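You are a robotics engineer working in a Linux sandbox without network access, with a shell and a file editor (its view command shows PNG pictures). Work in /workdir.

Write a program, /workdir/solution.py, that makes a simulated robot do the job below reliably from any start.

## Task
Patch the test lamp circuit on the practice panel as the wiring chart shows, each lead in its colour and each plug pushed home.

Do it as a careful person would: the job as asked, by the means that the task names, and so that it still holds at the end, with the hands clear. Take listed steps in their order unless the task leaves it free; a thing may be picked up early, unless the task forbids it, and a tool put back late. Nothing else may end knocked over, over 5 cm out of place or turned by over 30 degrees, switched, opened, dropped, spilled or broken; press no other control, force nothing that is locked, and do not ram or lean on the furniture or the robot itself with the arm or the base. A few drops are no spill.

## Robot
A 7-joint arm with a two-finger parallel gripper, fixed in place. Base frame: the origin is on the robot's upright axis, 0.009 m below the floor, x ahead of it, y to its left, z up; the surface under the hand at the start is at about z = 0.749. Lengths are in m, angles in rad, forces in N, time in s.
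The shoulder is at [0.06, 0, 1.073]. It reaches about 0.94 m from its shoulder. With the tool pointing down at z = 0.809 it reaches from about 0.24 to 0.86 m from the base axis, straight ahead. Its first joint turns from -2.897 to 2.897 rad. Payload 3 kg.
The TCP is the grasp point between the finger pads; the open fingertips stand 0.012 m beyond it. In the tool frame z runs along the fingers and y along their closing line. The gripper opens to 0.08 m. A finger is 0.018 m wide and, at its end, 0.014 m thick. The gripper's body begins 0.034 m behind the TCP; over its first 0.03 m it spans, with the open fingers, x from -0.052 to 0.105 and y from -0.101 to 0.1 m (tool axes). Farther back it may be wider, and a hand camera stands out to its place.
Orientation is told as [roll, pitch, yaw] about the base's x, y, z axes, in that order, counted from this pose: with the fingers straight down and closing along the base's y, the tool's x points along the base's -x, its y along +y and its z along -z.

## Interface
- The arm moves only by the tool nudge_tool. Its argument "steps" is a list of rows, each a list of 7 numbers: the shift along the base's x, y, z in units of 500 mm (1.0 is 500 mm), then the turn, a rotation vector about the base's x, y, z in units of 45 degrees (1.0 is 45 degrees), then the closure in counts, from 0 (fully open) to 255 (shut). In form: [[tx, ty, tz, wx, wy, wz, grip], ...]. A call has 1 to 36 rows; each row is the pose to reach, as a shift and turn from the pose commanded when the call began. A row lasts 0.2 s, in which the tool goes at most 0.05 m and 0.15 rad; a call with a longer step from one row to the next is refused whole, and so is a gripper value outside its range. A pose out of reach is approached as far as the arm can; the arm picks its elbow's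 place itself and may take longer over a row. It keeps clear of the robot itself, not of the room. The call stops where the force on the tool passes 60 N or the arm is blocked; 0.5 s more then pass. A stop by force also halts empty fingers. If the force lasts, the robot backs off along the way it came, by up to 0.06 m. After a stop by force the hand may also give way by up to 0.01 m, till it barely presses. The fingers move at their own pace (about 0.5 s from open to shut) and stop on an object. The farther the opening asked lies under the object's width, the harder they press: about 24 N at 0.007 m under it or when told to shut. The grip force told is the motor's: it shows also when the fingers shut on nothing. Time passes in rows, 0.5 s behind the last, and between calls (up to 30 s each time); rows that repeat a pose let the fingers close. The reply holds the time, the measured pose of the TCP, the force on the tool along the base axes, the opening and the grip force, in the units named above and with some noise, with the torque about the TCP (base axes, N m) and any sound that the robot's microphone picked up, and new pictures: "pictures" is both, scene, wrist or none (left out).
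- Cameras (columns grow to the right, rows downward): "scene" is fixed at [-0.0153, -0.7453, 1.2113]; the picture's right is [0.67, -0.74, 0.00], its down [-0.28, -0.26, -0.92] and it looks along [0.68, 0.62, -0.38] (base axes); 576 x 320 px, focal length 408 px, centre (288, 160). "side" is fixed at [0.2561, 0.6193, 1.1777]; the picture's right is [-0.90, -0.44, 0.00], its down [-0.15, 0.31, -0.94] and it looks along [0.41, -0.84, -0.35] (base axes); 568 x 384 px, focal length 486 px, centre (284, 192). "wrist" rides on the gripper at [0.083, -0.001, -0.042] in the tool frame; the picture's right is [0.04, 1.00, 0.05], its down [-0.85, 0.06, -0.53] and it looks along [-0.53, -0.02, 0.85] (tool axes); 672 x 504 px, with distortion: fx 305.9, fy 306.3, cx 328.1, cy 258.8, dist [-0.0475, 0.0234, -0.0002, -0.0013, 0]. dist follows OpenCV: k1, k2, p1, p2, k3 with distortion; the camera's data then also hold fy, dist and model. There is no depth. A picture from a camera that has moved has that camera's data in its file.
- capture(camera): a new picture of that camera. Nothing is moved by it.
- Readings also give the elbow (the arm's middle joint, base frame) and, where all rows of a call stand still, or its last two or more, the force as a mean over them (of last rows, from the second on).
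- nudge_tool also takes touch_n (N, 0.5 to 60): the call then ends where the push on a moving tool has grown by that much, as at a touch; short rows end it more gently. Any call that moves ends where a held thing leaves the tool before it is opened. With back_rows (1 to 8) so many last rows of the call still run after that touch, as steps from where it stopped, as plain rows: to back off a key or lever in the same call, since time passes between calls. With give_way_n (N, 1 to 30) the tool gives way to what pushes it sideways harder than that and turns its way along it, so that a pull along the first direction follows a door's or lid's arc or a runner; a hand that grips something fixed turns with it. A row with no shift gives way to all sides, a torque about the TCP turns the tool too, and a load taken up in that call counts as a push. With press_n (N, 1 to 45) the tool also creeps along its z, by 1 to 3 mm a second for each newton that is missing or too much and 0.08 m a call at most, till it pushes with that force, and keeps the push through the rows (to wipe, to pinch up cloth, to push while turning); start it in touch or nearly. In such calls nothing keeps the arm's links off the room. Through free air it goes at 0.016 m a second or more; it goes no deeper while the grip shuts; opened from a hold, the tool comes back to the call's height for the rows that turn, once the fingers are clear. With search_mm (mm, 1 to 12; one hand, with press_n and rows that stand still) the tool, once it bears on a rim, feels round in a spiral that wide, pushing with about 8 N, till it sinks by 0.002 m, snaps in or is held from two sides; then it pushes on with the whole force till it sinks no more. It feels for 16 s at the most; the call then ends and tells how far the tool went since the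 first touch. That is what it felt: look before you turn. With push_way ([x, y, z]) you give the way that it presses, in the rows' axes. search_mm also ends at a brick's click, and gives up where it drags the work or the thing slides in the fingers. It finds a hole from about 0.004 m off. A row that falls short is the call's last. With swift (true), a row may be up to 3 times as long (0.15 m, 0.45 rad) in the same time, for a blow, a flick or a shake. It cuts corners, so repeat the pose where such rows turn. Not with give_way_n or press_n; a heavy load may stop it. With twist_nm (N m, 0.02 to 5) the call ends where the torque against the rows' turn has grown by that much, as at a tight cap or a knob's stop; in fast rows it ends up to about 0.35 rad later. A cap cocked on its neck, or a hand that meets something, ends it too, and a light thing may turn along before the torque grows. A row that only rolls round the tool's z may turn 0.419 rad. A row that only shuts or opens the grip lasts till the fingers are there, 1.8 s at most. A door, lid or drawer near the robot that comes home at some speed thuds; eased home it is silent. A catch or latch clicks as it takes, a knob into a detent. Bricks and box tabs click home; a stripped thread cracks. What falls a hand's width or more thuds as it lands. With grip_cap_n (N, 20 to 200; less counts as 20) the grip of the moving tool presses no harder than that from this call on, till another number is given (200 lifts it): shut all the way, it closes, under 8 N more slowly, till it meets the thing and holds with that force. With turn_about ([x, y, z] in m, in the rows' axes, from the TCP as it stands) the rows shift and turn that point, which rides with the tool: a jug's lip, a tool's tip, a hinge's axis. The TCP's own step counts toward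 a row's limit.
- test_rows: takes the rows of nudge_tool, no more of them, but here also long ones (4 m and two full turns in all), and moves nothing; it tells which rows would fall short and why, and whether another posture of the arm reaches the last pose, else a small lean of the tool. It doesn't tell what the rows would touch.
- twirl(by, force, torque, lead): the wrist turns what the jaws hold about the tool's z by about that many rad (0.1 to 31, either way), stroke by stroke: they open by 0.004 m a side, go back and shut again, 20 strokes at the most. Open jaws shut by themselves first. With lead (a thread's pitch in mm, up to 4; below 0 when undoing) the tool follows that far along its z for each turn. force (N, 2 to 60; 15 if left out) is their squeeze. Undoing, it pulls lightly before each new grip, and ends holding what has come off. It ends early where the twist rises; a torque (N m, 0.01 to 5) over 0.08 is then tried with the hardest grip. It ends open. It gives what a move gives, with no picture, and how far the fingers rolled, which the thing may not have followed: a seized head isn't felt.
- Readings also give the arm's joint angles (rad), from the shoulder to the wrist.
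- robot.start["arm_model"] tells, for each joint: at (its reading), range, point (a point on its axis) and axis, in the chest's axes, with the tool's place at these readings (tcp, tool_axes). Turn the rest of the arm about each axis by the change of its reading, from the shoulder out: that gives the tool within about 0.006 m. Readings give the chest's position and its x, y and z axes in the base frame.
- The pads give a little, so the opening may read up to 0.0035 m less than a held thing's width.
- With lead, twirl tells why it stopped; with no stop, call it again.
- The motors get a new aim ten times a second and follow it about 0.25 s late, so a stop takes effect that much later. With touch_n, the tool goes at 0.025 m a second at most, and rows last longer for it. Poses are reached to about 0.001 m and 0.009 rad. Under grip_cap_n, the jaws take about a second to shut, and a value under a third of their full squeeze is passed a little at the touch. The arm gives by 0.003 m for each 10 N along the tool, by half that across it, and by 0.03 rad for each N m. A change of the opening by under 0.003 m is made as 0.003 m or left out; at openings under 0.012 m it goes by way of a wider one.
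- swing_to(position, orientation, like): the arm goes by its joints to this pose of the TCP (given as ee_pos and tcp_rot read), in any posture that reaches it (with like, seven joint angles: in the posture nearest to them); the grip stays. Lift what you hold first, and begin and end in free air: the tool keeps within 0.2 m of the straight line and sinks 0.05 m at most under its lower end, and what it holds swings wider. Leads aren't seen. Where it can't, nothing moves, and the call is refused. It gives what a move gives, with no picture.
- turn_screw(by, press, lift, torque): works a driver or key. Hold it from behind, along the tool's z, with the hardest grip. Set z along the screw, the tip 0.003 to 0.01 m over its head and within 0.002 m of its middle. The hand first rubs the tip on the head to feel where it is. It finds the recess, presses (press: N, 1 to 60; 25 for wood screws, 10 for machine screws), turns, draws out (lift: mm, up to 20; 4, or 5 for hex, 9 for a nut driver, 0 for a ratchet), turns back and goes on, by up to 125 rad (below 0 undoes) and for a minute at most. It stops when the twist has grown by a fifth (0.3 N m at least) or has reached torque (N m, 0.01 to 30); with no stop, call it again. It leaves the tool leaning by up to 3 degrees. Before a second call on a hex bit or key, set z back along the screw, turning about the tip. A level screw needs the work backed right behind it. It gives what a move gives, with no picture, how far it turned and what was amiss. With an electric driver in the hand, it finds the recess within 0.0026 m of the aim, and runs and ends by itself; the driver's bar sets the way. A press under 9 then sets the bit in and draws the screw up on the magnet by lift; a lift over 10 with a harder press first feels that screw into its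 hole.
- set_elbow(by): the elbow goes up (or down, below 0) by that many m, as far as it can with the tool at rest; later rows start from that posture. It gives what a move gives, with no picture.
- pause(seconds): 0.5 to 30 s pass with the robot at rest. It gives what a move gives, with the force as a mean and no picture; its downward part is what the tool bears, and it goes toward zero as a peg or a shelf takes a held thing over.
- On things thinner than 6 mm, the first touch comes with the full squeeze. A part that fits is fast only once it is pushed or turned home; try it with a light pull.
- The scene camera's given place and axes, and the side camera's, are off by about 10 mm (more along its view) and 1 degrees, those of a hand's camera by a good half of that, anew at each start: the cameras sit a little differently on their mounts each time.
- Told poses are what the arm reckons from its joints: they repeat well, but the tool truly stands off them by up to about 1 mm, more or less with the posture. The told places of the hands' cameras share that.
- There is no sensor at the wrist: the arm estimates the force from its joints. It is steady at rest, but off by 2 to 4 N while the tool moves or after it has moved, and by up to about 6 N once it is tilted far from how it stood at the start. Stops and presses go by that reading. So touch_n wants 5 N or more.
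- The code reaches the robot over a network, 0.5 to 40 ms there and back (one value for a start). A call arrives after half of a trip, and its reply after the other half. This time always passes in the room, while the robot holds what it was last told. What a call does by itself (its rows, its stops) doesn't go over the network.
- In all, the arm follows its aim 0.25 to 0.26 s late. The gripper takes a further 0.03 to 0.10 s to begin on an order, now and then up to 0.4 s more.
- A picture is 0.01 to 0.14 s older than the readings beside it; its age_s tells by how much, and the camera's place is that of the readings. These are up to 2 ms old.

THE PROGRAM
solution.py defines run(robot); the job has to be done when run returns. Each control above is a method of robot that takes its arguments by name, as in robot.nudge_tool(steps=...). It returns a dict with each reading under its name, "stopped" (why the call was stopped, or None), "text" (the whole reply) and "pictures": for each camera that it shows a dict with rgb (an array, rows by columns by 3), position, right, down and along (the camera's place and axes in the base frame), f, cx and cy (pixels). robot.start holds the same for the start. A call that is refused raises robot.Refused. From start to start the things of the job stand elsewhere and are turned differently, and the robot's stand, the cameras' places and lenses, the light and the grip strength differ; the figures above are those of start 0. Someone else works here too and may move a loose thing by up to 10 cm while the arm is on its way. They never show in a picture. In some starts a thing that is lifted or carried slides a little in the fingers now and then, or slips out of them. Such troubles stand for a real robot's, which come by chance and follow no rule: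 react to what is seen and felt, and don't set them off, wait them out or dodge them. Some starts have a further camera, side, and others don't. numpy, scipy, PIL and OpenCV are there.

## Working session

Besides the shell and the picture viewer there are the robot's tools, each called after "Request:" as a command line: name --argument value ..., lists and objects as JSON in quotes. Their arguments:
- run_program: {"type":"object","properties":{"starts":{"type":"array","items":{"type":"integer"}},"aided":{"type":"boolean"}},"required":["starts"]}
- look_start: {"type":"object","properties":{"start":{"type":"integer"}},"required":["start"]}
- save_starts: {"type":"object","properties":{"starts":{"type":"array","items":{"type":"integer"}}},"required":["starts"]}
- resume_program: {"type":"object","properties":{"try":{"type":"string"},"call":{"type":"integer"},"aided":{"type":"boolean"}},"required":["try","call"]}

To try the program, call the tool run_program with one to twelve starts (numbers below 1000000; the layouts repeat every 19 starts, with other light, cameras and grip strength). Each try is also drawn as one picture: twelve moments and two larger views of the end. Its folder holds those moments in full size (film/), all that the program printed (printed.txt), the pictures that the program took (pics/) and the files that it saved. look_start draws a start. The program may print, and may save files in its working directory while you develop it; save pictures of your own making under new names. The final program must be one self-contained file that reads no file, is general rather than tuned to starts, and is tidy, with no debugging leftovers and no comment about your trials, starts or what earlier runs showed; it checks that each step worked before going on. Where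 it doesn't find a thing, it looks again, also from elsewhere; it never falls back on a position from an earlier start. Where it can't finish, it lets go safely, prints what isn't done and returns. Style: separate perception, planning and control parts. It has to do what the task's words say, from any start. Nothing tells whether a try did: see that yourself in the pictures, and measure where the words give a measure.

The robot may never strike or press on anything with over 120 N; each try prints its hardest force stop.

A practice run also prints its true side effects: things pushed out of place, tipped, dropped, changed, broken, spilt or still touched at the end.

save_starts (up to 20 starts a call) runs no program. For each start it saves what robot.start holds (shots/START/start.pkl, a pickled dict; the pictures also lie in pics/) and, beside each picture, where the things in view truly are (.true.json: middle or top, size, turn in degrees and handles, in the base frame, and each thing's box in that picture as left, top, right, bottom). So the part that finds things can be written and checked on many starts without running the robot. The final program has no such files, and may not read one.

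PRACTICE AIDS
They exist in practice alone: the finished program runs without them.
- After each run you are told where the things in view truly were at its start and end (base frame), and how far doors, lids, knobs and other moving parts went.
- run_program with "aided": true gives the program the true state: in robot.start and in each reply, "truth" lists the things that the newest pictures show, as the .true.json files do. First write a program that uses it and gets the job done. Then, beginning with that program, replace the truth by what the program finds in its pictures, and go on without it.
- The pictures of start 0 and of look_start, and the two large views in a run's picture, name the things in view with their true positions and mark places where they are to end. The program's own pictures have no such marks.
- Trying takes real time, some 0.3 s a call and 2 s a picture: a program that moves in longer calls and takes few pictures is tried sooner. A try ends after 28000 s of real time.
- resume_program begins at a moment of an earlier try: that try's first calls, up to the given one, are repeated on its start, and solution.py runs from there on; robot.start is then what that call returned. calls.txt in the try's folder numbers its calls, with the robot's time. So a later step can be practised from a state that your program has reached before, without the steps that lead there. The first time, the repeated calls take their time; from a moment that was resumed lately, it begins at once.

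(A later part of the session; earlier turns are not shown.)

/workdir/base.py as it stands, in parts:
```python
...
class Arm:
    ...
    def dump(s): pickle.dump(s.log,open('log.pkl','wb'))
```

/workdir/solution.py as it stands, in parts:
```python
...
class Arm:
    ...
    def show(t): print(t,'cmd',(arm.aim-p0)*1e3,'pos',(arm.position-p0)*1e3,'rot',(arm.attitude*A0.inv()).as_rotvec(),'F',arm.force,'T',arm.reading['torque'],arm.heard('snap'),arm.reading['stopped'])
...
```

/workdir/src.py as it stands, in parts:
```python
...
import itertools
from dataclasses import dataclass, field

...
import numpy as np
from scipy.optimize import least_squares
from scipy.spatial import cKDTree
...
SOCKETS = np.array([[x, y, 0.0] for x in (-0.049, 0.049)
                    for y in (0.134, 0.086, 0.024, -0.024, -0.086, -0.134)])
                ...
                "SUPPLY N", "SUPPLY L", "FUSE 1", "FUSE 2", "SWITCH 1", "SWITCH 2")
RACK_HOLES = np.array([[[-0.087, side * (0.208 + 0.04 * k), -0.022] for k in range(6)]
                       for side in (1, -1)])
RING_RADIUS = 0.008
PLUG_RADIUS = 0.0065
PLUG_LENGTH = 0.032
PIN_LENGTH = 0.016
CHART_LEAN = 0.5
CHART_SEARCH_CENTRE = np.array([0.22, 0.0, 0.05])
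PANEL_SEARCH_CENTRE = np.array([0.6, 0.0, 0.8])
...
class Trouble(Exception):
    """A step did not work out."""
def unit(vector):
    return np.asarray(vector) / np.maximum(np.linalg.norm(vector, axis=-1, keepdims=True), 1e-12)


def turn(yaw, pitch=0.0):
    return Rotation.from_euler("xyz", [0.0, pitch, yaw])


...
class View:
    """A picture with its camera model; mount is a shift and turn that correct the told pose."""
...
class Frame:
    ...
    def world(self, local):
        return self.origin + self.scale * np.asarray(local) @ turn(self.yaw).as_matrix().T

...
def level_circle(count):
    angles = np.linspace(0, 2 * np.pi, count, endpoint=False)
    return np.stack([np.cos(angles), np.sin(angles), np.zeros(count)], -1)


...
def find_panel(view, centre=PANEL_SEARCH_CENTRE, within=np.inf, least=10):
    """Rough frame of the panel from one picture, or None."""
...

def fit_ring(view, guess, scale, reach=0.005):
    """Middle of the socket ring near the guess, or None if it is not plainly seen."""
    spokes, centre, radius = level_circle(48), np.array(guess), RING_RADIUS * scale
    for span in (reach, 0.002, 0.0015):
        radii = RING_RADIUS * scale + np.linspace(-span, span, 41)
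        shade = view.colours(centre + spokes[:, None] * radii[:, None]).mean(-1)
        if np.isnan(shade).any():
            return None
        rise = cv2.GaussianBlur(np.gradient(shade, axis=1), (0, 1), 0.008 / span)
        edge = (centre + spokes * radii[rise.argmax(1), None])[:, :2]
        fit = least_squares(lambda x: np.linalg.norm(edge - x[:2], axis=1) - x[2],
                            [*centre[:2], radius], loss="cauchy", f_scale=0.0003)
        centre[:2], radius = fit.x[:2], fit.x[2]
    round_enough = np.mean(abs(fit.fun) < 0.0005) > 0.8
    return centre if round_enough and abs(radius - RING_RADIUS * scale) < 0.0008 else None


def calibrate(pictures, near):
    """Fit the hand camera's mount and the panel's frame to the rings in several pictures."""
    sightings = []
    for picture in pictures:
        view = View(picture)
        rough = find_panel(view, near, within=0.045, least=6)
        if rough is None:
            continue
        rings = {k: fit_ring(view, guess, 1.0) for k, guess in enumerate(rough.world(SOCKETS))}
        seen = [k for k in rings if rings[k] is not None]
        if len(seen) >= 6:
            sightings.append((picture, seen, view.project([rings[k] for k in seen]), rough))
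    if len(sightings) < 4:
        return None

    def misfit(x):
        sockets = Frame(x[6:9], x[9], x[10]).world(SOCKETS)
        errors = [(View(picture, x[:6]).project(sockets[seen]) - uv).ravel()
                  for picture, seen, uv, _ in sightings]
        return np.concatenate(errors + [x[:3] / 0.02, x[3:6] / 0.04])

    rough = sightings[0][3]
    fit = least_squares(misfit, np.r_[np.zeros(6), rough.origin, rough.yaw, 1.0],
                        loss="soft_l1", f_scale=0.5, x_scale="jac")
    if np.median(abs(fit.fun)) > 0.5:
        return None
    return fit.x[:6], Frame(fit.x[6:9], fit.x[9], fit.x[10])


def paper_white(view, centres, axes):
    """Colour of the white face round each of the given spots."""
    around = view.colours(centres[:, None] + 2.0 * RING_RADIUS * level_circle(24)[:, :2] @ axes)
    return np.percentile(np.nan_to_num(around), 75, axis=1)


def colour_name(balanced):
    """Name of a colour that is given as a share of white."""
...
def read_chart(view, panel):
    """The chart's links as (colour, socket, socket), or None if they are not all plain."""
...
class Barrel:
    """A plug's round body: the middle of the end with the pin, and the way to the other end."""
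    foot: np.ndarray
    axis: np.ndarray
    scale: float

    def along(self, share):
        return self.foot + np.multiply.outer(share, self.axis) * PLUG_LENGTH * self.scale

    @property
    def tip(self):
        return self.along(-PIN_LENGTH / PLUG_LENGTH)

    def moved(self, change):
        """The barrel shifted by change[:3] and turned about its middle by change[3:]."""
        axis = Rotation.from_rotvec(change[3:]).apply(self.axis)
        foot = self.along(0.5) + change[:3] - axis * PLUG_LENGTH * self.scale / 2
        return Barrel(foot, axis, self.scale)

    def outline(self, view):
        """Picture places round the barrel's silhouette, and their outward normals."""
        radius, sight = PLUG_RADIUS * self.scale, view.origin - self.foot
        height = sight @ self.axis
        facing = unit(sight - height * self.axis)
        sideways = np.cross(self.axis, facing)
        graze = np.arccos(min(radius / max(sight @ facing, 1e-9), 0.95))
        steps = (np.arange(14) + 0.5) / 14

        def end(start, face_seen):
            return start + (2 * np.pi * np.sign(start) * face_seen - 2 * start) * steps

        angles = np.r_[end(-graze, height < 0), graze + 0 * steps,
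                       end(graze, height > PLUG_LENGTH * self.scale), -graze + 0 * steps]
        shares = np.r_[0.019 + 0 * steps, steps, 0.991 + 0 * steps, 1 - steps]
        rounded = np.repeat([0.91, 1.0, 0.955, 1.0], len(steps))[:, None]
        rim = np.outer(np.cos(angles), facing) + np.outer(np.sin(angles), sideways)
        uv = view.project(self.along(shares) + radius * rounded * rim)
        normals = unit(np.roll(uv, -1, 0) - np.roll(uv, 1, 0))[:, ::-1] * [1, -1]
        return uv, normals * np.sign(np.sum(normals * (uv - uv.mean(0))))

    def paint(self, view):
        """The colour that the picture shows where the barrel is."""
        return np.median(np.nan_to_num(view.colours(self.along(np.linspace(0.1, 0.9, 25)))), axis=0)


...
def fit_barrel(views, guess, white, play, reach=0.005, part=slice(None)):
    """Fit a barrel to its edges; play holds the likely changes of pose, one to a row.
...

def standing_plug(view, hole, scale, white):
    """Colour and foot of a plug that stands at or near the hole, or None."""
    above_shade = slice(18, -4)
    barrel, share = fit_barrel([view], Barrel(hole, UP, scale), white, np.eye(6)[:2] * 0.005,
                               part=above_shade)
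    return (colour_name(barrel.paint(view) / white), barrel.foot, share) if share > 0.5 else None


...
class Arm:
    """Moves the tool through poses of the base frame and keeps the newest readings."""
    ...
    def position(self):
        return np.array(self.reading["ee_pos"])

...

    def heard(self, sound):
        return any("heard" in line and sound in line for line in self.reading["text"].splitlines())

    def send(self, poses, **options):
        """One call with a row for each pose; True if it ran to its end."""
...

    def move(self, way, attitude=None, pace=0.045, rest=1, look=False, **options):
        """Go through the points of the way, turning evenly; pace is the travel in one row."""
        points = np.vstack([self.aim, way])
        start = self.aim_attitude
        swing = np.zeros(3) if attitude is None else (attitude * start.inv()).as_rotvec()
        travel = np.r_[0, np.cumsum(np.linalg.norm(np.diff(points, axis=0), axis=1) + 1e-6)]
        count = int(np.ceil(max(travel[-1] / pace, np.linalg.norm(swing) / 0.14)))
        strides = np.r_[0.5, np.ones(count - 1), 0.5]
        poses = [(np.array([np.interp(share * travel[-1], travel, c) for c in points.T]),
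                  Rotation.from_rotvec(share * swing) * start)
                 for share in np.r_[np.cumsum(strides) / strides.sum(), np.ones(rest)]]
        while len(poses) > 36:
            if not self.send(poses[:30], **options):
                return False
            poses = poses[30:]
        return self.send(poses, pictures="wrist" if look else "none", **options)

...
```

View /workdir/runs/005_start12/film.png

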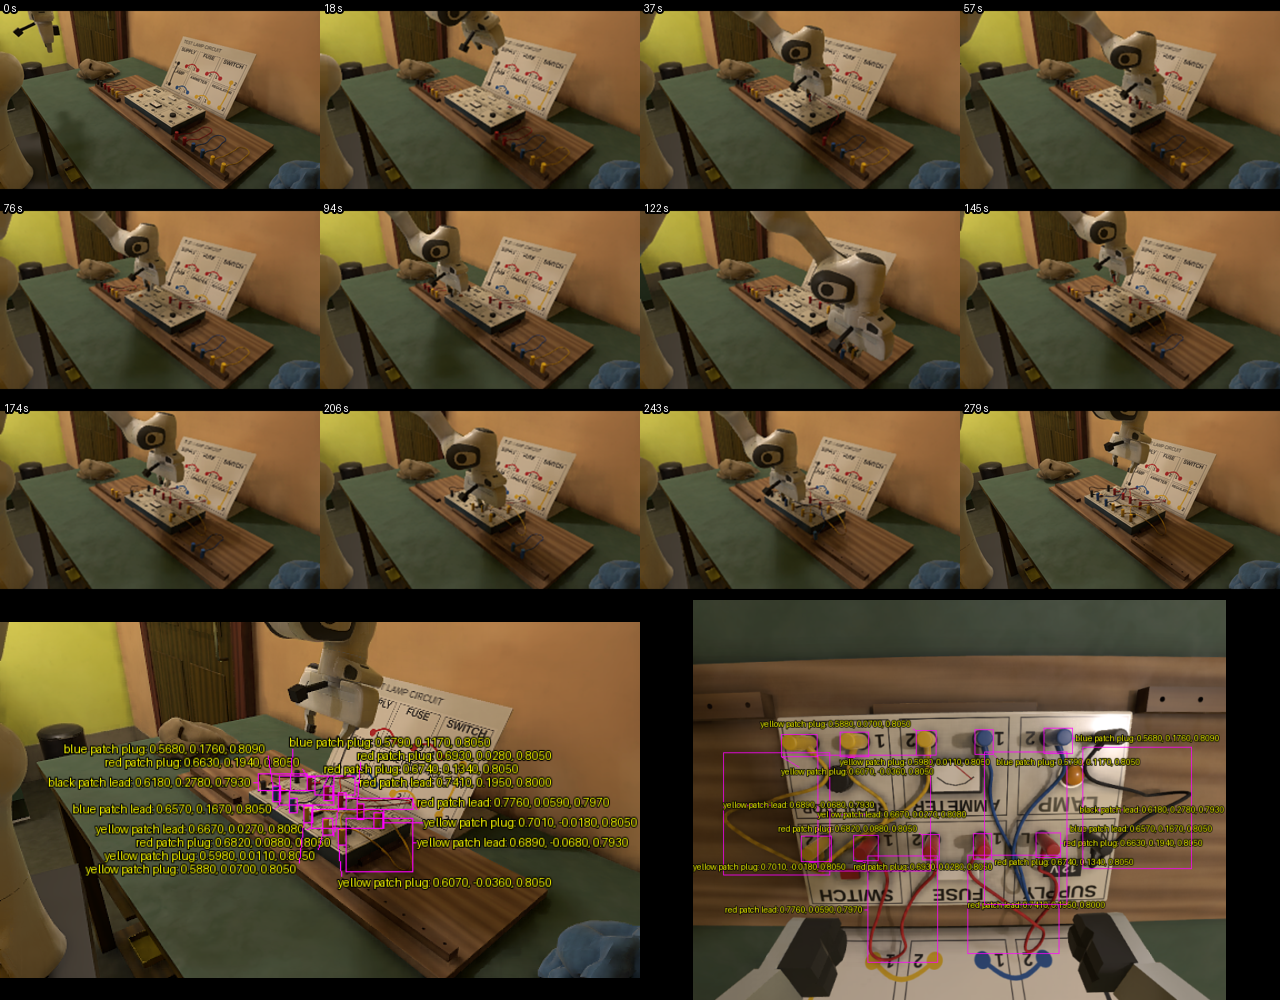

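```bash
cd /workdir; python3 - <<'E'
p='parts/p0_head.py'; t=open(p).read()
t=t.replace("[-0.087, side * (0.208 + 0.04 * k), -0.022]","[-0.088, side * (0.208 + 0.04 * k), -0.023]")
t=t.replace("from scipy.optimize import least_squares","from scipy.optimize import least_squares, linear_sum_assignment")
t=t.replace("dataclass, field","dataclass")
t=t.replace("RING_RADIUS = 0.008\n","RING_RADIUS = 0.008\nHOLE_RADIUS = 0.0024\n")
t=t.replace("PIN_LENGTH = 0.016\n","PIN_LENGTH = 0.016\nCORD_LENGTH = 0.335\n")
t=t.replace("""
UP = np""","""
# How the hand works, in metres and newtons.
FINGER_REACH = 0.012
GRIP_BELOW_TOP = 0.0045
APPROACH_OPENING = 0.023
CARRY_HEIGHT = 0.09
SLACK_SPAN = 0.8 * CORD_LENGTH
HOME_TOLERANCE = 0.002
ARM_GIVE = 0.0005
ARM_DRIFT = 0.28

UP = np""")
open(p,'w').write(t)

p='parts/p1_panel.py'; t=open(p).read()
a=t.index("def fit_ring"); b=t.index("def calibrate")
t=t[:a]+'''def fit_disc(view, guess, size):
    """Middle of the dark level disc of this radius near the guess, or None if it is not plain."""
    spokes, centre, radius = level_circle(48), np.array(guess), size
    for span in (min(0.9 * size, 0.005), 0.002, 0.0015):
        radii = size + np.linspace(-span, span, 41)
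        shade = view.colours(centre + spokes[:, None] * radii[:, None]).mean(-1)
        if np.isnan(shade).any():
            return None
        rise = cv2.GaussianBlur(np.gradient(shade, axis=1), (0, 1), 0.008 / span)
        edge = (centre + spokes * radii[rise.argmax(1), None])[:, :2]
        fit = least_squares(lambda x: np.linalg.norm(edge - x[:2], axis=1) - x[2],
                            [*centre[:2], radius], loss="cauchy", f_scale=0.0003)
        centre[:2], radius = fit.x[:2], fit.x[2]
    round_enough = np.mean(abs(fit.fun) < 0.0005) > 0.8
    return centre if round_enough and abs(radius - size) < 0.0008 else None


'''+t[b:]
t=t.replace("""        rings = {k: fit_ring(view, guess, 1.0) for k, guess in enumerate(rough.world(SOCKETS))}
        seen = [k for k in rings if rings[k] is not None]""","""        rings = [fit_disc(view, guess, RING_RADIUS) for guess in rough.world(SOCKETS)]
        seen = [k for k, ring in enumerate(rings) if ring is not None]""")
open(p,'w').write(t)

p='parts/p2_plug.py'; t=open(p).read()
t=t.replace("0.019 + 0","0.025 + 0").replace("[0.91, 1.0","[0.89, 1.0")
t=t[:t.index("def standing_plug")]+'''def fit_upright(view, guess, white):
    """The plug that stands upright near the guess, or None."""
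    above_shade = slice(18, -4)
    barrel, share = fit_barrel([view], guess, white, np.eye(6)[:2] * 0.005, part=above_shade)
    return barrel if share > 0.5 else None


def fit_leaning(views, upright, white):
    """The plug that has its pin in the same hole as the upright one but may lean, or None."""
    lever = (PLUG_LENGTH + PIN_LENGTH) * upright.scale / 2
    leans = 0.12 * np.array([[lever, 0, 0, 0, 1, 0], [0, -lever, 0, 1, 0, 0]])
    play = np.vstack([leans, np.eye(6)[:3] * 0.0005])
    fits = [fit_barrel(views, upright.moved(lean), white, play, reach=0.003)
            for lean in (np.zeros(6), *leans, *-leans)]
    barrel, share = max(fits, key=lambda fit: fit[1])
    return barrel if share > 0.6 else None


def fit_held(view, guess, attitude, white):
    """The plug between the pads, where it can only slide and pivot; None if it is not plain."""
    ahead, across, back = attitude.as_matrix().T
    pivot = np.cross(across, guess.along(0.5) - guess.grip_point)
    play = np.array([[*ahead * 0.0004, 0, 0, 0], [*across * 0.0004, 0, 0, 0],
                     [*back * 0.0008, 0, 0, 0], [*pivot * 0.02, *across * 0.02]])
    clear_of_pads = np.r_[0:17, 30:40, 53:56]
    barrel, share = fit_barrel([view], guess, white, play, part=clear_of_pads)
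    return barrel if share > 0.55 else None


def gap_under(view, seated, white):
    """How far a plug stands above the given seated one, or None if it is not plain."""
    play = np.eye(6)[:3] * [[0.0002], [0.0005], [0.01]]
    fits = [fit_barrel([view], seated.moved(np.r_[UP * gap, 0, 0, 0]), white, play, reach=0.003)
            for gap in (0.0, 0.005)]
    barrel, share = max(fits, key=lambda fit: fit[1])
    return barrel.foot[2] - seated.foot[2] if share > 0.6 else None
'''
t=t.replace('''    def moved(self, change):''','''    @property
    def grip_point(self):
        return self.along(1.0) - self.axis * GRIP_BELOW_TOP

    def relative_to(self, position, attitude):
        back = attitude.inv()
        return Barrel(back.apply(self.foot - position), back.apply(self.axis), self.scale)

    def carried_to(self, position, attitude):
        return Barrel(position + attitude.apply(self.foot), attitude.apply(self.axis), self.scale)

    def moved(self, change):''')
open(p,'w').write(t)

p='parts/p4_arm.py'; t=open(p).read()
t=t[:t.index("    def move(self")]+'''    def move(self, way, attitude=None, pace=0.045, rest=1, look=False):
        """Go through the points of the way, turning evenly; pace is the travel in one row."""
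        points = np.vstack([self.aim, way])
        start = self.aim_attitude
        swing = np.zeros(3) if attitude is None else (attitude * start.inv()).as_rotvec()
        travel = np.r_[0, np.cumsum(np.linalg.norm(np.diff(points, axis=0), axis=1) + 1e-6)]
        count = int(np.ceil(max(travel[-1] / pace, np.linalg.norm(swing) / 0.14)))
        strides = np.r_[0.5, np.ones(count - 1), 0.5]
        poses = [(np.array([np.interp(share * travel[-1], travel, c) for c in points.T]),
                  Rotation.from_rotvec(share * swing) * start)
                 for share in np.r_[np.cumsum(strides) / strides.sum(), np.ones(rest + look)]]
        while len(poses) > 36:
            if not self.send(poses[:30]):
                return False
            poses = poses[30:]
        return self.send(poses, pictures="wrist" if look else "none")

    def travel(self, way, attitude=None, **options):
        """A move through free air, which nothing should stop."""
        if not self.move(way, attitude, **options):
            raise Trouble(f"the arm was stopped: {self.reading['stopped']}")

    def settle(self, position, attitude):
        """In free air: go to a pose, then take out what the joints tell is still missing."""
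        for _ in range(3):
            self.travel([position], attitude, pace=0.02, rest=2)
            self.aim, self.aim_attitude = self.position, self.attitude
            if np.linalg.norm((self.position - position)[:2]) < 0.0004:
                break

    def push_down(self, seat, forces):
        """Push straight down, ever harder, till the tool is at the seat; True at a snap."""
        inward = unit(np.r_[SHOULDER - seat[:2], 0.0])
        snapped = False
        for force in forces:
            depth = (force - max(self.force[2], 0.0)) * ARM_GIVE
            relief = self.force * [1, 1, 0] * ARM_GIVE * 0.4 * (force != forces[0])
            ran = self.move([self.aim + (inward * ARM_DRIFT - UP) * depth + relief], pace=0.003, rest=2)
            snapped = self.heard("snap")
            DEBUG('push', force, self.force, (self.position - seat) * 1e3, snapped, ran)
            if snapped or not ran or self.position[2] < seat[2] + HOME_TOLERANCE / 2:
                break
        self.move([self.position], pace=0.01)
        return snapped

    def set_opening(self, width):
        self.closure = float(np.round(255 * (1 - width / 0.08)))

    def grip(self, width):
        self.set_opening(width)
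        self.send([(self.aim, self.aim_attitude)])

    def feel_for_hole(self, reach):
        self.send([(self.aim, self.aim_attitude)] * 5, press_n=10, push_way=[0, 0, -1],
                  search_mm=1000 * reach)
'''
t=t.replace('''    def heard(self''','''    @property
    def opening(self):
        return self.reading["gripper_width"]

    @property
    def picture(self):
        return self.reading["pictures"]["wrist"]

    def heard(self''')
open(p,'w').write(t)
p='parts/p0_head.py'; t=open(p).read()
t=t.replace("FINGER_REACH =","SHOULDER = np.array([0.06, 0.0])\nFINGER_REACH =")
open(p,'w').write(t)
E
cat > parts/p3_plan.py <<'E'


# --------------------------------------------------------------------------------------------
# Planning
# --------------------------------------------------------------------------------------------

@dataclass(eq=False)
class Plug:
    """One end of a lead: the hole its pin was last in, and the socket it is meant for."""
    colour: str
    place: np.ndarray
    socket: int = None
    home: bool = False


def assign_leads(links, leads, panel):
    """Give each link a near lead of its colour; gives (lead, sockets) in working order.

    The cords leave the plugs toward the chart, so links that touch the far row come first.
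    """
    distance = np.array([[np.linalg.norm(panel.local([plug.place for plug in lead]).mean(0)
                                         - SOCKETS[sockets].mean(0)) + 9 * (lead[0].colour != colour)
                          for lead in leads] for colour, *sockets in links])
    pairs = [pair for pair in zip(*linear_sum_assignment(distance ** 2)) if distance[pair] < 9]
    pairs.sort(key=lambda pair: (-SOCKETS[list(links[pair[0]][1:]), 0].max(), distance[pair]))
    return [(leads[lead], links[link][1:]) for link, lead in pairs]


def order_ends(lead, sockets, panel):
    """The two (plug, socket) moves that keep the cord slack and cross it least, or None."""
    options = []
    for plugs, goals in itertools.product((lead, lead[::-1]), (sockets, sockets[::-1])):
        mover, anchor = panel.local([plug.place for plug in plugs])
        first, second = SOCKETS[list(goals)]
        crossings = int(passes(mover, anchor, first)) + int(passes(anchor, first, second))
        span = np.linalg.norm((first - anchor)[:2])
        if span < SLACK_SPAN:
            options.append(((crossings, span), list(zip(plugs, goals))))
    return min(options, key=lambda option: option[0])[1] if options else None


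def passes(start, other, goal):
    """Whether a plug carried along the panel from start to goal goes by the other place."""
    return (start[1] - other[1]) * (goal[1] - other[1]) < -0.001


def plan_stopover(lead, sockets, free_holes, panel):
    """For a lead too short to reach from where it stands: a plug, and a nearer hole for it."""
    def distance(place):
        return np.linalg.norm(panel.local(place) - SOCKETS[list(sockets)].mean(0))

    if not free_holes:
        raise Trouble("the lead is too short to reach from the rack")
    return min(lead, key=lambda plug: distance(plug.place)), min(free_holes, key=distance)


def over(place, panel, height=CARRY_HEIGHT):
    return np.array([place[0], place[1], panel.origin[2] + height])


def plan_carry(start, goal, mate, panel):
    """The way to above the goal; a high arc lifts the cord over the lead's other, seated end."""
    way = [over(start, panel), over(goal, panel)]
    start, goal = panel.local([start, goal])
    if mate.home and passes(start, panel.local(mate.place), goal):
        rising = start + 0.3 * (goal - start) + [0.03, 0.0, 0.0]
        beyond = goal + [0.02, 0.03 * np.sign(goal[1] - start[1]), 0.0]
        way[1:1] = [over(panel.world(rising), panel, 0.17), over(panel.world(beyond), panel, 0.19)]
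    return way
E
cat > parts/p5_job.py <<'E'


class Surveyor:
    """Takes the hand camera to viewpoints, and to further ones where a thing is not found."""

    def __init__(self, arm):
        self.arm = arm
        self.mount, self.panel, self.white = np.zeros(6), None, None

    @property
    def view(self):
        return View(self.arm.picture, self.mount)

    def look(self, position, yaw=0.0, pitch=0.0):
        self.arm.travel([position], turn(self.panel.yaw + yaw, pitch), look=True)
        return self.view

    def upright(self, place):
        return Barrel(place, UP, self.panel.scale)

    def colour_of(self, barrel):
        return colour_name(barrel.paint(self.view) / self.white)

    def glimpses(self):
        """Rough frames of the panel, from the start picture and from a row of lookouts."""
        yield find_panel(self.view)
        for reach, bearing in itertools.product((0.5, 0.58), (0.0, 0.5, -0.5, 1.0, -1.0)):
            self.arm.travel([turn(bearing).apply([reach, 0.0, 1.1])], turn(bearing), look=True)
            yield find_panel(self.view)

    def survey_panel(self):
        viewpoints = (((0.0, 0.0, 0.17), 0.0, 0.4), ((0.02, 0.04, 0.13), 0.7, 0.0),
                      ((0.0, 0.0, 0.08), 0.0, 0.0), ((0.02, -0.04, 0.13), -0.7, 0.0),
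                      ((-0.04, 0.0, 0.2), 0.0, -0.2))
        for rough in filter(None, self.glimpses()):
            self.panel, pictures = rough, []
            for local, yaw, pitch in viewpoints:
                self.look(rough.world(local), yaw, pitch)
                pictures.append(self.arm.picture)
            fitted = calibrate(pictures, rough.origin)
            if fitted:
                self.mount, self.panel = fitted
                whites = paper_white(View(pictures[0], self.mount), self.panel.world(SOCKETS),
                                     np.eye(3)[:2])
                self.white = np.median(whites, axis=0)
                DEBUG('cal', self.mount, self.panel, self.white)
                return
        raise Trouble("the panel was not found")

    def survey_chart(self):
        for local, yaw, pitch in (((0.04, 0.0, 0.24), 0.0, -0.44), ((0.0, 0.0, 0.24), 0.0, -0.6),
                                  ((0.02, 0.06, 0.26), -0.2, -0.4), ((0.02, -0.06, 0.2), 0.2, -0.6)):
            links = read_chart(self.look(self.panel.world(local), yaw, pitch), self.panel)
            DEBUG('chart', links)
            if links:
                return links
        raise Trouble("the chart could not be read")

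    def survey_rack(self, nominal):
        """The holes of one rack, and the leads that stand in neighbouring pairs of them."""
        holes, colours, shifts = self.panel.world(nominal), [None] * len(nominal), []
        for offset in ((0.06, 0.0, 0.15), (0.04, 0.05, 0.12), (0.04, -0.05, 0.12)):
            view = self.look(self.panel.world(nominal.mean(0) + offset))
            for k, hole in enumerate(holes):
                barrel = fit_upright(view, self.upright(hole), self.white)
                if barrel:
                    colours[k] = self.colour_of(barrel)
                    shifts.append(barrel.foot - hole)
            DEBUG('rack', colours)
            if all(colours) and colours[::2] == colours[1::2]:
                break
        if shifts:
            holes = holes + np.median(shifts, axis=0)
        return list(holes), [tuple(Plug(colours[k] or colours[k + 1], hole) for hole in holes[k:k + 2])
                             for k in range(0, len(holes), 2) if any(colours[k:k + 2])]

    def locate(self, plug):
        """The plug as it stands or leans in its hole, or None if it is not there."""
        spot = plug.place + UP * 0.07
        self.arm.travel([over(spot, self.panel)], turn(self.panel.yaw + 0.5), rest=0)
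        for yaws in ((0.5, -0.5), (-0.15, 0.85)):
            views = [self.look(spot, yaw) for yaw in yaws]
            barrel = fit_leaning(views, self.upright(plug.place), self.white)
            DEBUG('locate', barrel, barrel and self.colour_of(barrel))
            if barrel and self.colour_of(barrel) == plug.colour:
                return barrel
        return None

    def find_hole(self, guess, radius):
        """The middle of the hole that the hand is above, or None if it does not show."""
        found = fit_disc(self.view, guess, radius * self.panel.scale)
        for yaw in (0.5, -0.5):
            if found is None:
                found = fit_disc(self.look(self.arm.aim, yaw), guess, radius * self.panel.scale)
        DEBUG('hole', None if found is None else (found - guess) * 1e3)
        return found


class Patcher:
    """Carries plugs from the racks to the sockets and pushes them home."""

    def __init__(self, robot):
        self.arm = Arm(robot)
        self.surveyor = Surveyor(self.arm)
        self.links, self.holes, self.leads = [], [], []
        self.held = None

    @property
    def panel(self):
        return self.surveyor.panel

    @property
    def plugs(self):
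        return [plug for lead in self.leads for plug in lead]

    def mate(self, plug):
        return self.plugs[self.plugs.index(plug) ^ 1]

    def check_grip(self):
        if not 0.6 < self.arm.opening / (2 * PLUG_RADIUS * self.panel.scale) < 1.1:
            self.held = None
            raise Trouble("the plug is not between the fingers")

    def pick(self, barrel):
        """Take a standing plug by its top, leaning with it, and draw it out of its hole."""
        arm, lean = self.arm, turn(-self.panel.yaw).apply(barrel.axis)
        attitude = turn(self.panel.yaw, np.arctan2(lean[0], lean[2]))
        back, pin = attitude.apply(UP), barrel.along(-0.25)
        squared = Barrel(pin + back * np.linalg.norm(barrel.foot - pin), back, barrel.scale)
        between = (barrel.grip_point + squared.grip_point) / 2
        arm.set_opening(APPROACH_OPENING + np.linalg.norm(barrel.grip_point - squared.grip_point))
        arm.settle(between + back * 0.022, attitude)
        arm.travel([between], pace=0.012)
        DEBUG('at grip', (arm.position - between) * 1e3, arm.force)
        if np.linalg.norm(arm.position - between) > 0.003:
            raise Trouble("the fingers met something on the way to the plug")
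        arm.set_opening(0.0)
        arm.travel([squared.grip_point], rest=3)
        self.check_grip()
        self.held = squared.relative_to(arm.position, arm.attitude)
        self.held.foot[1] = self.held.axis[1] = 0.0
        arm.travel([arm.aim + back * 0.025], pace=0.012, rest=0)

    def pose_for(self, foot):
        """The pose of the hand that has the held plug upright with its foot at this place."""
        attitude = turn(self.panel.yaw, -np.arctan2(self.held.axis[0], self.held.axis[2]))
        return foot - attitude.apply(self.held.foot), attitude

    def check_hold(self):
        """See in the newest picture whether the plug has slid in the fingers."""
        arm = self.arm
        self.check_grip()
        expected = self.held.carried_to(arm.position, arm.attitude)
        seen = fit_held(self.surveyor.view, expected, arm.attitude, self.surveyor.white)
        DEBUG('held', expected, seen)
        if seen and np.linalg.norm(seen.tip - expected.tip) > 0.004:
            self.held = seen.relative_to(arm.position, arm.attitude)

    def enter(self, hole):
        """Put the held plug's pin some way into the hole."""
        arm, pin = self.arm, PIN_LENGTH * self.panel.scale
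        for reach in (0.003, 0.006):
            seat, attitude = self.pose_for(hole)
            arm.settle(seat + UP * (pin + 0.004), attitude)
            arm.move([seat + UP * (pin - 0.007)], pace=0.004, rest=2)
            DEBUG('enter', (arm.position - seat) * 1e3, arm.force)
            if arm.position[2] - seat[2] > pin - 0.004:
                arm.feel_for_hole(reach)
                DEBUG('felt', (arm.position - seat) * 1e3, arm.force)
            if arm.position[2] - seat[2] < pin - 0.004:
                return seat
            arm.travel([seat + UP * (pin + 0.02)], look=True)
            self.check_hold()
        raise Trouble("the pin did not find its hole")

    def let_go(self):
        self.arm.grip(APPROACH_OPENING)
        self.held = None
        self.arm.travel([self.arm.aim + UP * 0.055], pace=0.03, look=True)

    def transfer(self, plug, goal, radius):
        """Take the plug to the hole at the goal and start its pin there; gives the hand's seat."""
        barrel = self.surveyor.locate(plug)
        if barrel is None:
            raise Trouble(f"a {plug.colour} plug was not found")
        self.pick(barrel)
        way = plan_carry(plug.place, goal, self.mate(plug), self.panel)
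        self.arm.travel(way, turn(self.panel.yaw), pace=0.03, look=True)
        self.check_hold()
        hole = self.surveyor.find_hole(goal, radius)
        hole = goal if hole is None else hole
        seat = self.enter(hole)
        plug.place = hole
        return seat

    def park(self, plug, hole):
        seat = self.transfer(plug, hole, HOLE_RADIUS)
        self.arm.move([np.r_[self.arm.aim[:2], seat[2]]], pace=0.005)
        self.let_go()

    def press_top(self, plug):
        """Push the plug home with the tips of the shut fingers; True if its top ends low enough."""
        arm = self.arm
        seat = self.surveyor.upright(plug.place).along(1.0) + UP * FINGER_REACH
        arm.set_opening(0.0)
        arm.travel([over(seat, self.panel)], turn(self.panel.yaw))
        arm.settle(seat + UP * 0.012, turn(self.panel.yaw))
        arm.move([seat + UP * 0.004], pace=0.004)
        snapped = arm.push_down(seat, (18, 32, 43, 53))
        gap = arm.position[2] - seat[2]
        DEBUG('top', gap * 1e3, snapped)
        arm.travel([over(seat, self.panel)], pace=0.03)
        return snapped or abs(gap) < HOME_TOLERANCE

    def looks_home(self, plug):
        gap = gap_under(self.surveyor.view, self.surveyor.upright(plug.place), self.surveyor.white)
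        DEBUG('gap', plug.socket, gap and gap * 1e3)
        return gap is not None and abs(gap) < HOME_TOLERANCE

    def plug_in(self, plug):
        seat = self.transfer(plug, self.panel.world(SOCKETS[plug.socket]), RING_RADIUS)
        snapped = self.arm.heard("snap")
        if not snapped:
            self.arm.move([np.r_[self.arm.aim[:2], seat[2] + 0.004]], pace=0.004)
            snapped = self.arm.heard("snap") or self.arm.push_down(seat, (18, 30, 40))
        self.let_go()
        plug.home = (self.looks_home(plug) and snapped) or self.press_top(plug)

    def patch(self, lead, sockets):
        moves = order_ends(lead, sockets, self.panel)
        if moves is None:
            free = [hole for hole in self.holes
                    if all(np.linalg.norm(hole - plug.place) > 0.01 for plug in self.plugs)]
            self.park(*plan_stopover(lead, sockets, free, self.panel))
            moves = order_ends(lead, sockets, self.panel)
        for plug, plug.socket in moves:
            DEBUG('PLUG', plug.colour, plug.socket)
            self.plug_in(plug)

    def work(self):
        self.surveyor.survey_panel()
        self.links = self.surveyor.survey_chart()
        for nominal in RACK_HOLES:
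            holes, leads = self.surveyor.survey_rack(nominal)
            self.holes += holes
            self.leads += leads
        for lead, sockets in assign_leads(self.links, self.leads, self.panel):
            try:
                self.patch(lead, sockets)
            except Trouble as trouble:
                print(trouble)
                self.let_go()
        self.arm.set_opening(0.08)
        for y in (0.09, 0.0, -0.09):
            self.surveyor.look(self.panel.world([-0.03, y, 0.11]))
            for plug in self.plugs:
                if plug.socket is not None and abs(SOCKETS[plug.socket, 1] - y) < 0.05:
                    self.looks_home(plug)
        self.surveyor.look(self.panel.world([.02, 0, .17]), 0, .3)
        print([plug.socket for plug in self.plugs if not plug.home])


def run(robot):
    Patcher(robot).work()
E
cat > harness.py <<'E'

_run = run
def run(robot):
    import pickle, inspect, dataclasses
    log, notes = [], []
    def pack(name, kw, r):
        r = dict(r); r['pictures'] = {k: {**v, 'rgb': cv2.imencode('.jpg', v['rgb'], [1, 97, cv2.IMWRITE_JPEG_SAMPLING_FACTOR, cv2.IMWRITE_JPEG_SAMPLING_FACTOR_444])[1]} for k, v in r.get('pictures', {}).items()}
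        where = [f.function for f in inspect.stack(0)[2:9] if f.function not in ('send', 'move', 'run', '<module>', 'travel')]
        log.append((name, kw, r, where))
    class Proxy:
        start = {k: v for k, v in robot.start.items() if k != 'truth'}; Refused = robot.Refused
        def __getattr__(self, name):
            def call(**kw):
                r = getattr(robot, name)(**kw); pack(name, kw, r)
                return {k: v for k, v in r.items() if k != 'truth'}
            return call
    import builtins
    globals()['print'] = lambda *a, **k: builtins.print(f'[{len(log)-1}]', *a, **k)
    globals()['DEBUG'] = lambda *a: notes.append((len(log) - 1,) + tuple(dataclasses.astuple(x) if dataclasses.is_dataclass(x) else x for x in a))
    np.set_printoptions(precision=4, suppress=True, linewidth=200)
    pack('start', {}, robot.start)
    try:
        _run(Proxy())
    finally:
        pickle.dump(log, open('log.pkl', 'wb')); pickle.dump(notes, open('notes.pkl', 'wb'))
E
cat > build.sh <<'E'
cd /workdir; cat parts/p[0-9]*.py > src.py; cat src.py $1 harness.py > solution.py; python3 -c "import solution"
E
sh build.sh; df -h . | tail -1; du -sh runs
```

```text
/dev/vda        252G  2.6G   79G   4% /
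1.1G	runs
```

Request:
run_program --starts '[9,13,15,17,18,12]' --aided true

```text
start 9: the program ran to its end; ended at 471 s after 276 calls; force stops 0; side effects: none; picture: runs/008_start9/film.png
truly, at the start (base frame, m): red patch lead middle [0.606, 0.249, 0.767]; red patch plug middle [0.518, 0.222, 0.782], turned -82.0 degrees; red patch plug middle [0.512, 0.26, 0.782], turned -82.0 degrees; red patch lead middle [0.69, -0.247, 0.767]; red patch plug middle [0.598, -0.252, 0.782], turned -78.0 degrees; red patch plug middle [0.605, -0.29, 0.782], turned -79.0 degrees; yellow patch lead middle [0.616, 0.187, 0.767]; yellow patch plug middle [0.531, 0.146, 0.782], turned -79.0 degrees; yellow patch plug middle [0.524, 0.184, 0.782], turned -79.0 degrees; yellow patch lead middle [0.718, -0.415, 0.767]; yellow patch plug middle [0.624, -0.405, 0.782], turned -82.0 degrees; yellow patch plug middle [0.63, -0.443, 0.782], turned -82.0 degrees; blue patch lead middle [0.703, -0.325, 0.767]; blue patch plug middle [0.611, -0.328, 0.782], turned -78.0 degrees; blue patch plug middle [0.618, -0.366, 0.782], turned -79.0 degrees; black patch lead middle [0.593, 0.326, 0.767]
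truly, at the end (base frame, m): red patch lead middle [0.764, 0.046, 0.796]; red patch plug middle [0.69, -0.004, 0.805], turned -111.0 degrees; red patch plug middle [0.68, 0.055, 0.805], turned -85.0 degrees; red patch lead middle [0.791, -0.081, 0.795]; red patch plug middle [0.697, -0.05, 0.805], turned -79.0 degrees; red patch plug middle [0.706, -0.109, 0.805], turned -57.0 degrees; yellow patch lead middle [0.693, -0.088, 0.806]; yellow patch plug middle [0.613, -0.124, 0.805], turned -107.0 degrees; yellow patch plug middle [0.603, -0.065, 0.805], turned -80.0 degrees; yellow patch lead middle [0.718, -0.194, 0.792]; yellow patch plug middle [0.714, -0.155, 0.805], turned -50.0 degrees; yellow patch plug middle [0.62, -0.17, 0.805], turned -83.0 degrees; blue patch lead middle [0.601, 0.178, 0.778]; blue patch plug middle [0.528, 0.152, 0.783], turned -95.0 degrees; blue patch plug middle [0.588, 0.316, 0.764], turned -61.0 degrees; black patch lead middle [0.668, 0.132, 0.793]
[270] a blue plug was not found
[276] [None, 2]

start 13: the program ran to its end; ended at 437 s after 253 calls; force stops 0; side effects: pp board was pushed out of place; picture: runs/008_start13/film.png
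truly, at the start (base frame, m): red patch lead middle [0.636, 0.224, 0.772]; red patch plug middle [0.547, 0.193, 0.787], turned -86.0 degrees; red patch plug middle [0.545, 0.231, 0.787], turned -85.0 degrees; red patch lead middle [0.661, -0.286, 0.772]; red patch plug middle [0.569, -0.278, 0.787], turned -85.0 degrees; red patch plug middle [0.571, -0.316, 0.787], turned -86.0 degrees; yellow patch lead middle [0.64, 0.147, 0.772]; yellow patch plug middle [0.551, 0.117, 0.787], turned -85.0 degrees; yellow patch plug middle [0.549, 0.155, 0.787], turned -85.0 degrees; yellow patch lead middle [0.669, -0.444, 0.772]; yellow patch plug middle [0.577, -0.43, 0.787], turned -87.0 degrees; yellow patch plug middle [0.579, -0.468, 0.787], turned -87.0 degrees; blue patch lead middle [0.665, -0.375, 0.772]; blue patch plug middle [0.573, -0.354, 0.787], turned -89.0 degrees; blue patch plug middle [0.575, -0.392, 0.787], turned -90.0 degrees; black patch lead middle [0.634, 0.292, 0.772]
truly, at the end (base frame, m): red patch lead middle [0.745, 0.136, 0.826]; red patch plug middle [0.668, 0.102, 0.809], turned -135.0 degrees; red patch plug middle [0.671, 0.161, 0.809], turned -89.0 degrees; red patch lead middle [0.756, 0.022, 0.808]; red patch plug middle [0.666, 0.056, 0.809], turned -89.0 degrees; red patch plug middle [0.664, -0.003, 0.809], turned -66.0 degrees; yellow patch lead middle [0.655, 0.02, 0.815]; yellow patch plug middle [0.571, 0.001, 0.809], turned -120.0 degrees; yellow patch plug middle [0.573, 0.06, 0.809], turned -81.0 degrees; yellow patch lead middle [0.668, -0.076, 0.802]; yellow patch plug middle [0.661, -0.048, 0.809], turned -40.0 degrees; yellow patch plug middle [0.569, -0.044, 0.81], turned -88.0 degrees; blue patch lead middle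 [0.549, -0.066, 0.796]; blue patch plug middle [0.503, 0.079, 0.77], turned -93.0 degrees; blue patch plug middle [0.527, -0.227, 0.787], turned -11.0 degrees; black patch lead middle [0.681, 0.237, 0.803]
[247] a blue plug was not found
[253] [None, 2]

start 15: the program ran to its end; ended at 469 s after 272 calls; force stops 1, the hardest at 84 N; side effects: pp board was pushed out of place; picture: runs/008_start15/film.png
truly, at the start (base frame, m): red patch lead middle [0.588, 0.267, 0.773]; red patch plug middle [0.499, 0.245, 0.789], turned -86.0 degrees; red patch plug middle [0.495, 0.285, 0.789], turned -86.0 degrees; red patch lead middle [0.64, -0.248, 0.773]; red patch plug middle [0.548, -0.244, 0.789], turned -82.0 degrees; red patch plug middle [0.552, -0.284, 0.789], turned -83.0 degrees; yellow patch lead middle [0.594, 0.202, 0.773]; yellow patch plug middle [0.507, 0.166, 0.789], turned -82.0 degrees; yellow patch plug middle [0.503, 0.206, 0.789], turned -82.0 degrees; yellow patch lead middle [0.657, -0.413, 0.773]; yellow patch plug middle [0.564, -0.402, 0.789], turned -84.0 degrees; yellow patch plug middle [0.568, -0.442, 0.789], turned -84.0 degrees; blue patch lead middle [0.647, -0.325, 0.773]; blue patch plug middle [0.556, -0.323, 0.789], turned -83.0 degrees; blue patch plug middle [0.56, -0.363, 0.789], turned -82.0 degrees; black patch lead middle [0.579, 0.36, 0.773]
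truly, at the end (base frame, m): red patch lead middle [0.692, 0.223, 0.837]; red patch plug middle [0.626, 0.183, 0.812], turned -133.0 degrees; red patch plug middle [0.625, 0.244, 0.812], turned -95.0 degrees; red patch lead middle [0.717, 0.105, 0.812]; red patch plug middle [0.626, 0.135, 0.812], turned -85.0 degrees; red patch plug middle [0.626, 0.074, 0.812], turned -57.0 degrees; yellow patch lead middle [0.612, 0.094, 0.82]; yellow patch plug middle [0.529, 0.073, 0.812], turned -133.0 degrees; yellow patch plug middle [0.529, 0.135, 0.812], turned -92.0 degrees; yellow patch lead middle [0.631, -0.001, 0.804]; yellow patch plug middle [0.626, 0.026, 0.812], turned -36.0 degrees; yellow patch plug middle [0.529, 0.026, 0.812], turned -88.0 degrees; blue patch lead middle [0.531, -0.001, 0.81]; blue patch plug middle [0.524, 0.152, 0.816], turned -137.0 degrees; blue patch plug middle [0.493, -0.167, 0.789], turned -12.0 degrees; black patch lead middle [0.629, 0.319, 0.805]
[266] the arm was stopped: stopped in row 2: the force on the tool passed its limit at 84 N (the readings are from after the stop); the commanded pose is now the measured one
[272] [None, None]

start 17: the program ran to its end; ended at 526 s after 290 calls; force stops 0; side effects: pp board was pushed out of place; picture: runs/008_start17/film.png
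truly, at the start (base frame, m): red patch lead middle [0.685, 0.069, 0.757]; red patch plug middle [0.595, 0.081, 0.772], turned -104.0 degrees; red patch plug middle [0.603, 0.117, 0.772], turned -105.0 degrees; red patch lead middle [0.586, -0.398, 0.758]; red patch plug middle [0.499, -0.37, 0.772], turned -99.0 degrees; red patch plug middle [0.491, -0.407, 0.772], turned -100.0 degrees; yellow patch lead middle [0.67, 0.0, 0.758]; yellow patch plug middle [0.58, 0.008, 0.772], turned -104.0 degrees; yellow patch plug middle [0.588, 0.044, 0.772], turned -104.0 degrees; yellow patch lead middle [0.554, -0.545, 0.758]; yellow patch plug middle [0.468, -0.516, 0.772], turned -99.0 degrees; yellow patch plug middle [0.46, -0.552, 0.772], turned -100.0 degrees; blue patch lead middle [0.57, -0.473, 0.758]; blue patch plug middle [0.483, -0.443, 0.772], turned -100.0 degrees; blue patch plug middle [0.476, -0.479, 0.772], turned -100.0 degrees; black patch lead middle [0.705, 0.159, 0.758]
truly, at the end (base frame, m): red patch lead middle [0.763, -0.036, 0.816]; red patch plug middle [0.684, -0.053, 0.794], turned -146.0 degrees; red patch plug middle [0.701, 0.002, 0.794], turned -115.0 degrees; red patch lead middle [0.752, -0.146, 0.793]; red patch plug middle [0.672, -0.096, 0.794], turned -102.0 degrees; red patch plug middle [0.656, -0.151, 0.794], turned -79.0 degrees; yellow patch lead middle [0.652, -0.135, 0.8]; yellow patch plug middle [0.568, -0.125, 0.794], turned -145.0 degrees; yellow patch plug middle [0.584, -0.07, 0.794], turned -111.0 degrees; yellow patch lead middle [0.644, -0.222, 0.787]; yellow patch plug middle [0.643, -0.194, 0.794], turned -48.0 degrees; yellow patch plug middle [0.556, -0.168, 0.794], turned -101.0 degrees; blue patch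 lead middle [0.692, -0.009, 0.813]; blue patch plug middle [0.577, 0.019, 0.783], turned 33.0 degrees; blue patch plug middle [0.759, 0.094, 0.771], turned -15.0 degrees; black patch lead middle [0.716, 0.087, 0.779]
[159] the pin did not find its hole
[284] a blue plug was not found
[290] [6, None, 2]

start 18: the program ran to its end; ended at 434 s after 248 calls; force stops 0; side effects: pp board was pushed out of place; picture: runs/008_start18/film.png
truly, at the start (base frame, m): red patch lead middle [0.702, 0.101, 0.769]; red patch plug middle [0.611, 0.11, 0.785], turned -105.0 degrees; red patch plug middle [0.619, 0.148, 0.785], turned -104.0 degrees; red patch lead middle [0.592, -0.396, 0.769]; red patch plug middle [0.507, -0.358, 0.785], turned -102.0 degrees; red patch plug middle [0.499, -0.396, 0.785], turned -103.0 degrees; yellow patch lead middle [0.685, 0.027, 0.769]; yellow patch plug middle [0.594, 0.035, 0.785], turned -105.0 degrees; yellow patch plug middle [0.603, 0.072, 0.785], turned -104.0 degrees; yellow patch lead middle [0.56, -0.54, 0.769]; yellow patch plug middle [0.474, -0.509, 0.785], turned -100.0 degrees; yellow patch plug middle [0.466, -0.547, 0.785], turned -101.0 degrees; blue patch lead middle [0.577, -0.465, 0.769]; blue patch plug middle [0.491, -0.433, 0.785], turned -101.0 degrees; blue patch plug middle [0.482, -0.471, 0.785], turned -101.0 degrees; black patch lead middle [0.721, 0.185, 0.769]
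truly, at the end (base frame, m): red patch lead middle [0.793, 0.007, 0.797]; red patch plug middle [0.705, -0.006, 0.807], turned -140.0 degrees; red patch plug middle [0.724, 0.051, 0.807], turned -111.0 degrees; red patch lead middle [0.758, -0.122, 0.797]; red patch plug middle [0.691, -0.05, 0.807], turned -109.0 degrees; red patch plug middle [0.672, -0.107, 0.807], turned -83.0 degrees; yellow patch lead middle [0.667, -0.085, 0.812]; yellow patch plug middle [0.582, -0.077, 0.807], turned -133.0 degrees; yellow patch plug middle [0.601, -0.02, 0.807], turned -110.0 degrees; yellow patch lead middle [0.645, -0.186, 0.795]; yellow patch plug middle [0.658, -0.151, 0.807], turned -76.0 degrees; yellow patch plug middle [0.567, -0.121, 0.807], turned -107.0 degrees; blue patch lead middle [0.548, -0.136, 0.798]; blue patch plug middle [0.573, 0.001, 0.778], turned 179.0 degrees; blue patch plug middle [0.478, -0.288, 0.785], turned -27.0 degrees; black patch lead middle [0.75, 0.123, 0.796]
[242] a blue plug was not found
[248] [None, 2]

start 12: the program ran to its end; ended at 416 s after 241 calls; force stops 0; side effects: none; picture: runs/008_start12/film.png
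truly, at the start (base frame, m): red patch lead middle [0.584, 0.393, 0.767]; red patch plug middle [0.497, 0.365, 0.782], turned -82.0 degrees; red patch plug middle [0.49, 0.404, 0.782], turned -82.0 degrees; red patch lead middle [0.675, -0.116, 0.767]; red patch plug middle [0.582, -0.113, 0.782], turned -80.0 degrees; red patch plug middle [0.589, -0.152, 0.782], turned -80.0 degrees; yellow patch lead middle [0.595, 0.33, 0.767]; yellow patch plug middle [0.511, 0.288, 0.782], turned -78.0 degrees; yellow patch plug middle [0.503, 0.326, 0.782], turned -78.0 degrees; yellow patch lead middle [0.703, -0.271, 0.767]; yellow patch plug middle [0.609, -0.267, 0.782], turned -80.0 degrees; yellow patch plug middle [0.616, -0.306, 0.782], turned -80.0 degrees; blue patch lead middle [0.687, -0.186, 0.767]; blue patch plug middle [0.596, -0.19, 0.782], turned -78.0 degrees; blue patch plug middle [0.603, -0.229, 0.782], turned -78.0 degrees; black patch lead middle [0.569, 0.478, 0.767]
truly, at the end (base frame, m): red patch lead middle [0.744, 0.19, 0.797]; red patch plug middle [0.673, 0.135, 0.805], turned -110.0 degrees; red patch plug middle [0.663, 0.195, 0.805], turned -91.0 degrees; red patch lead middle [0.775, 0.057, 0.797]; red patch plug middle [0.681, 0.089, 0.805], turned -81.0 degrees; red patch plug middle [0.692, 0.029, 0.805], turned -51.0 degrees; yellow patch lead middle [0.677, 0.051, 0.806]; yellow patch plug middle [0.597, 0.013, 0.805], turned -111.0 degrees; yellow patch plug middle [0.587, 0.072, 0.805], turned -79.0 degrees; yellow patch lead middle [0.706, -0.046, 0.794]; yellow patch plug middle [0.699, -0.018, 0.805], turned -39.0 degrees; yellow patch plug middle [0.605, -0.034, 0.805], turned -80.0 degrees; blue patch lead middle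 [0.675, -0.09, 0.784]; blue patch plug middle [0.691, 0.066, 0.805], turned 90.0 degrees; blue patch plug middle [0.602, -0.227, 0.782], turned -47.0 degrees; black patch lead middle [0.649, 0.271, 0.793]
[235] the arm was stopped: stopped in row 16: the held thing left the tool; the commanded pose is now the measured one
[241] [None, None]
```

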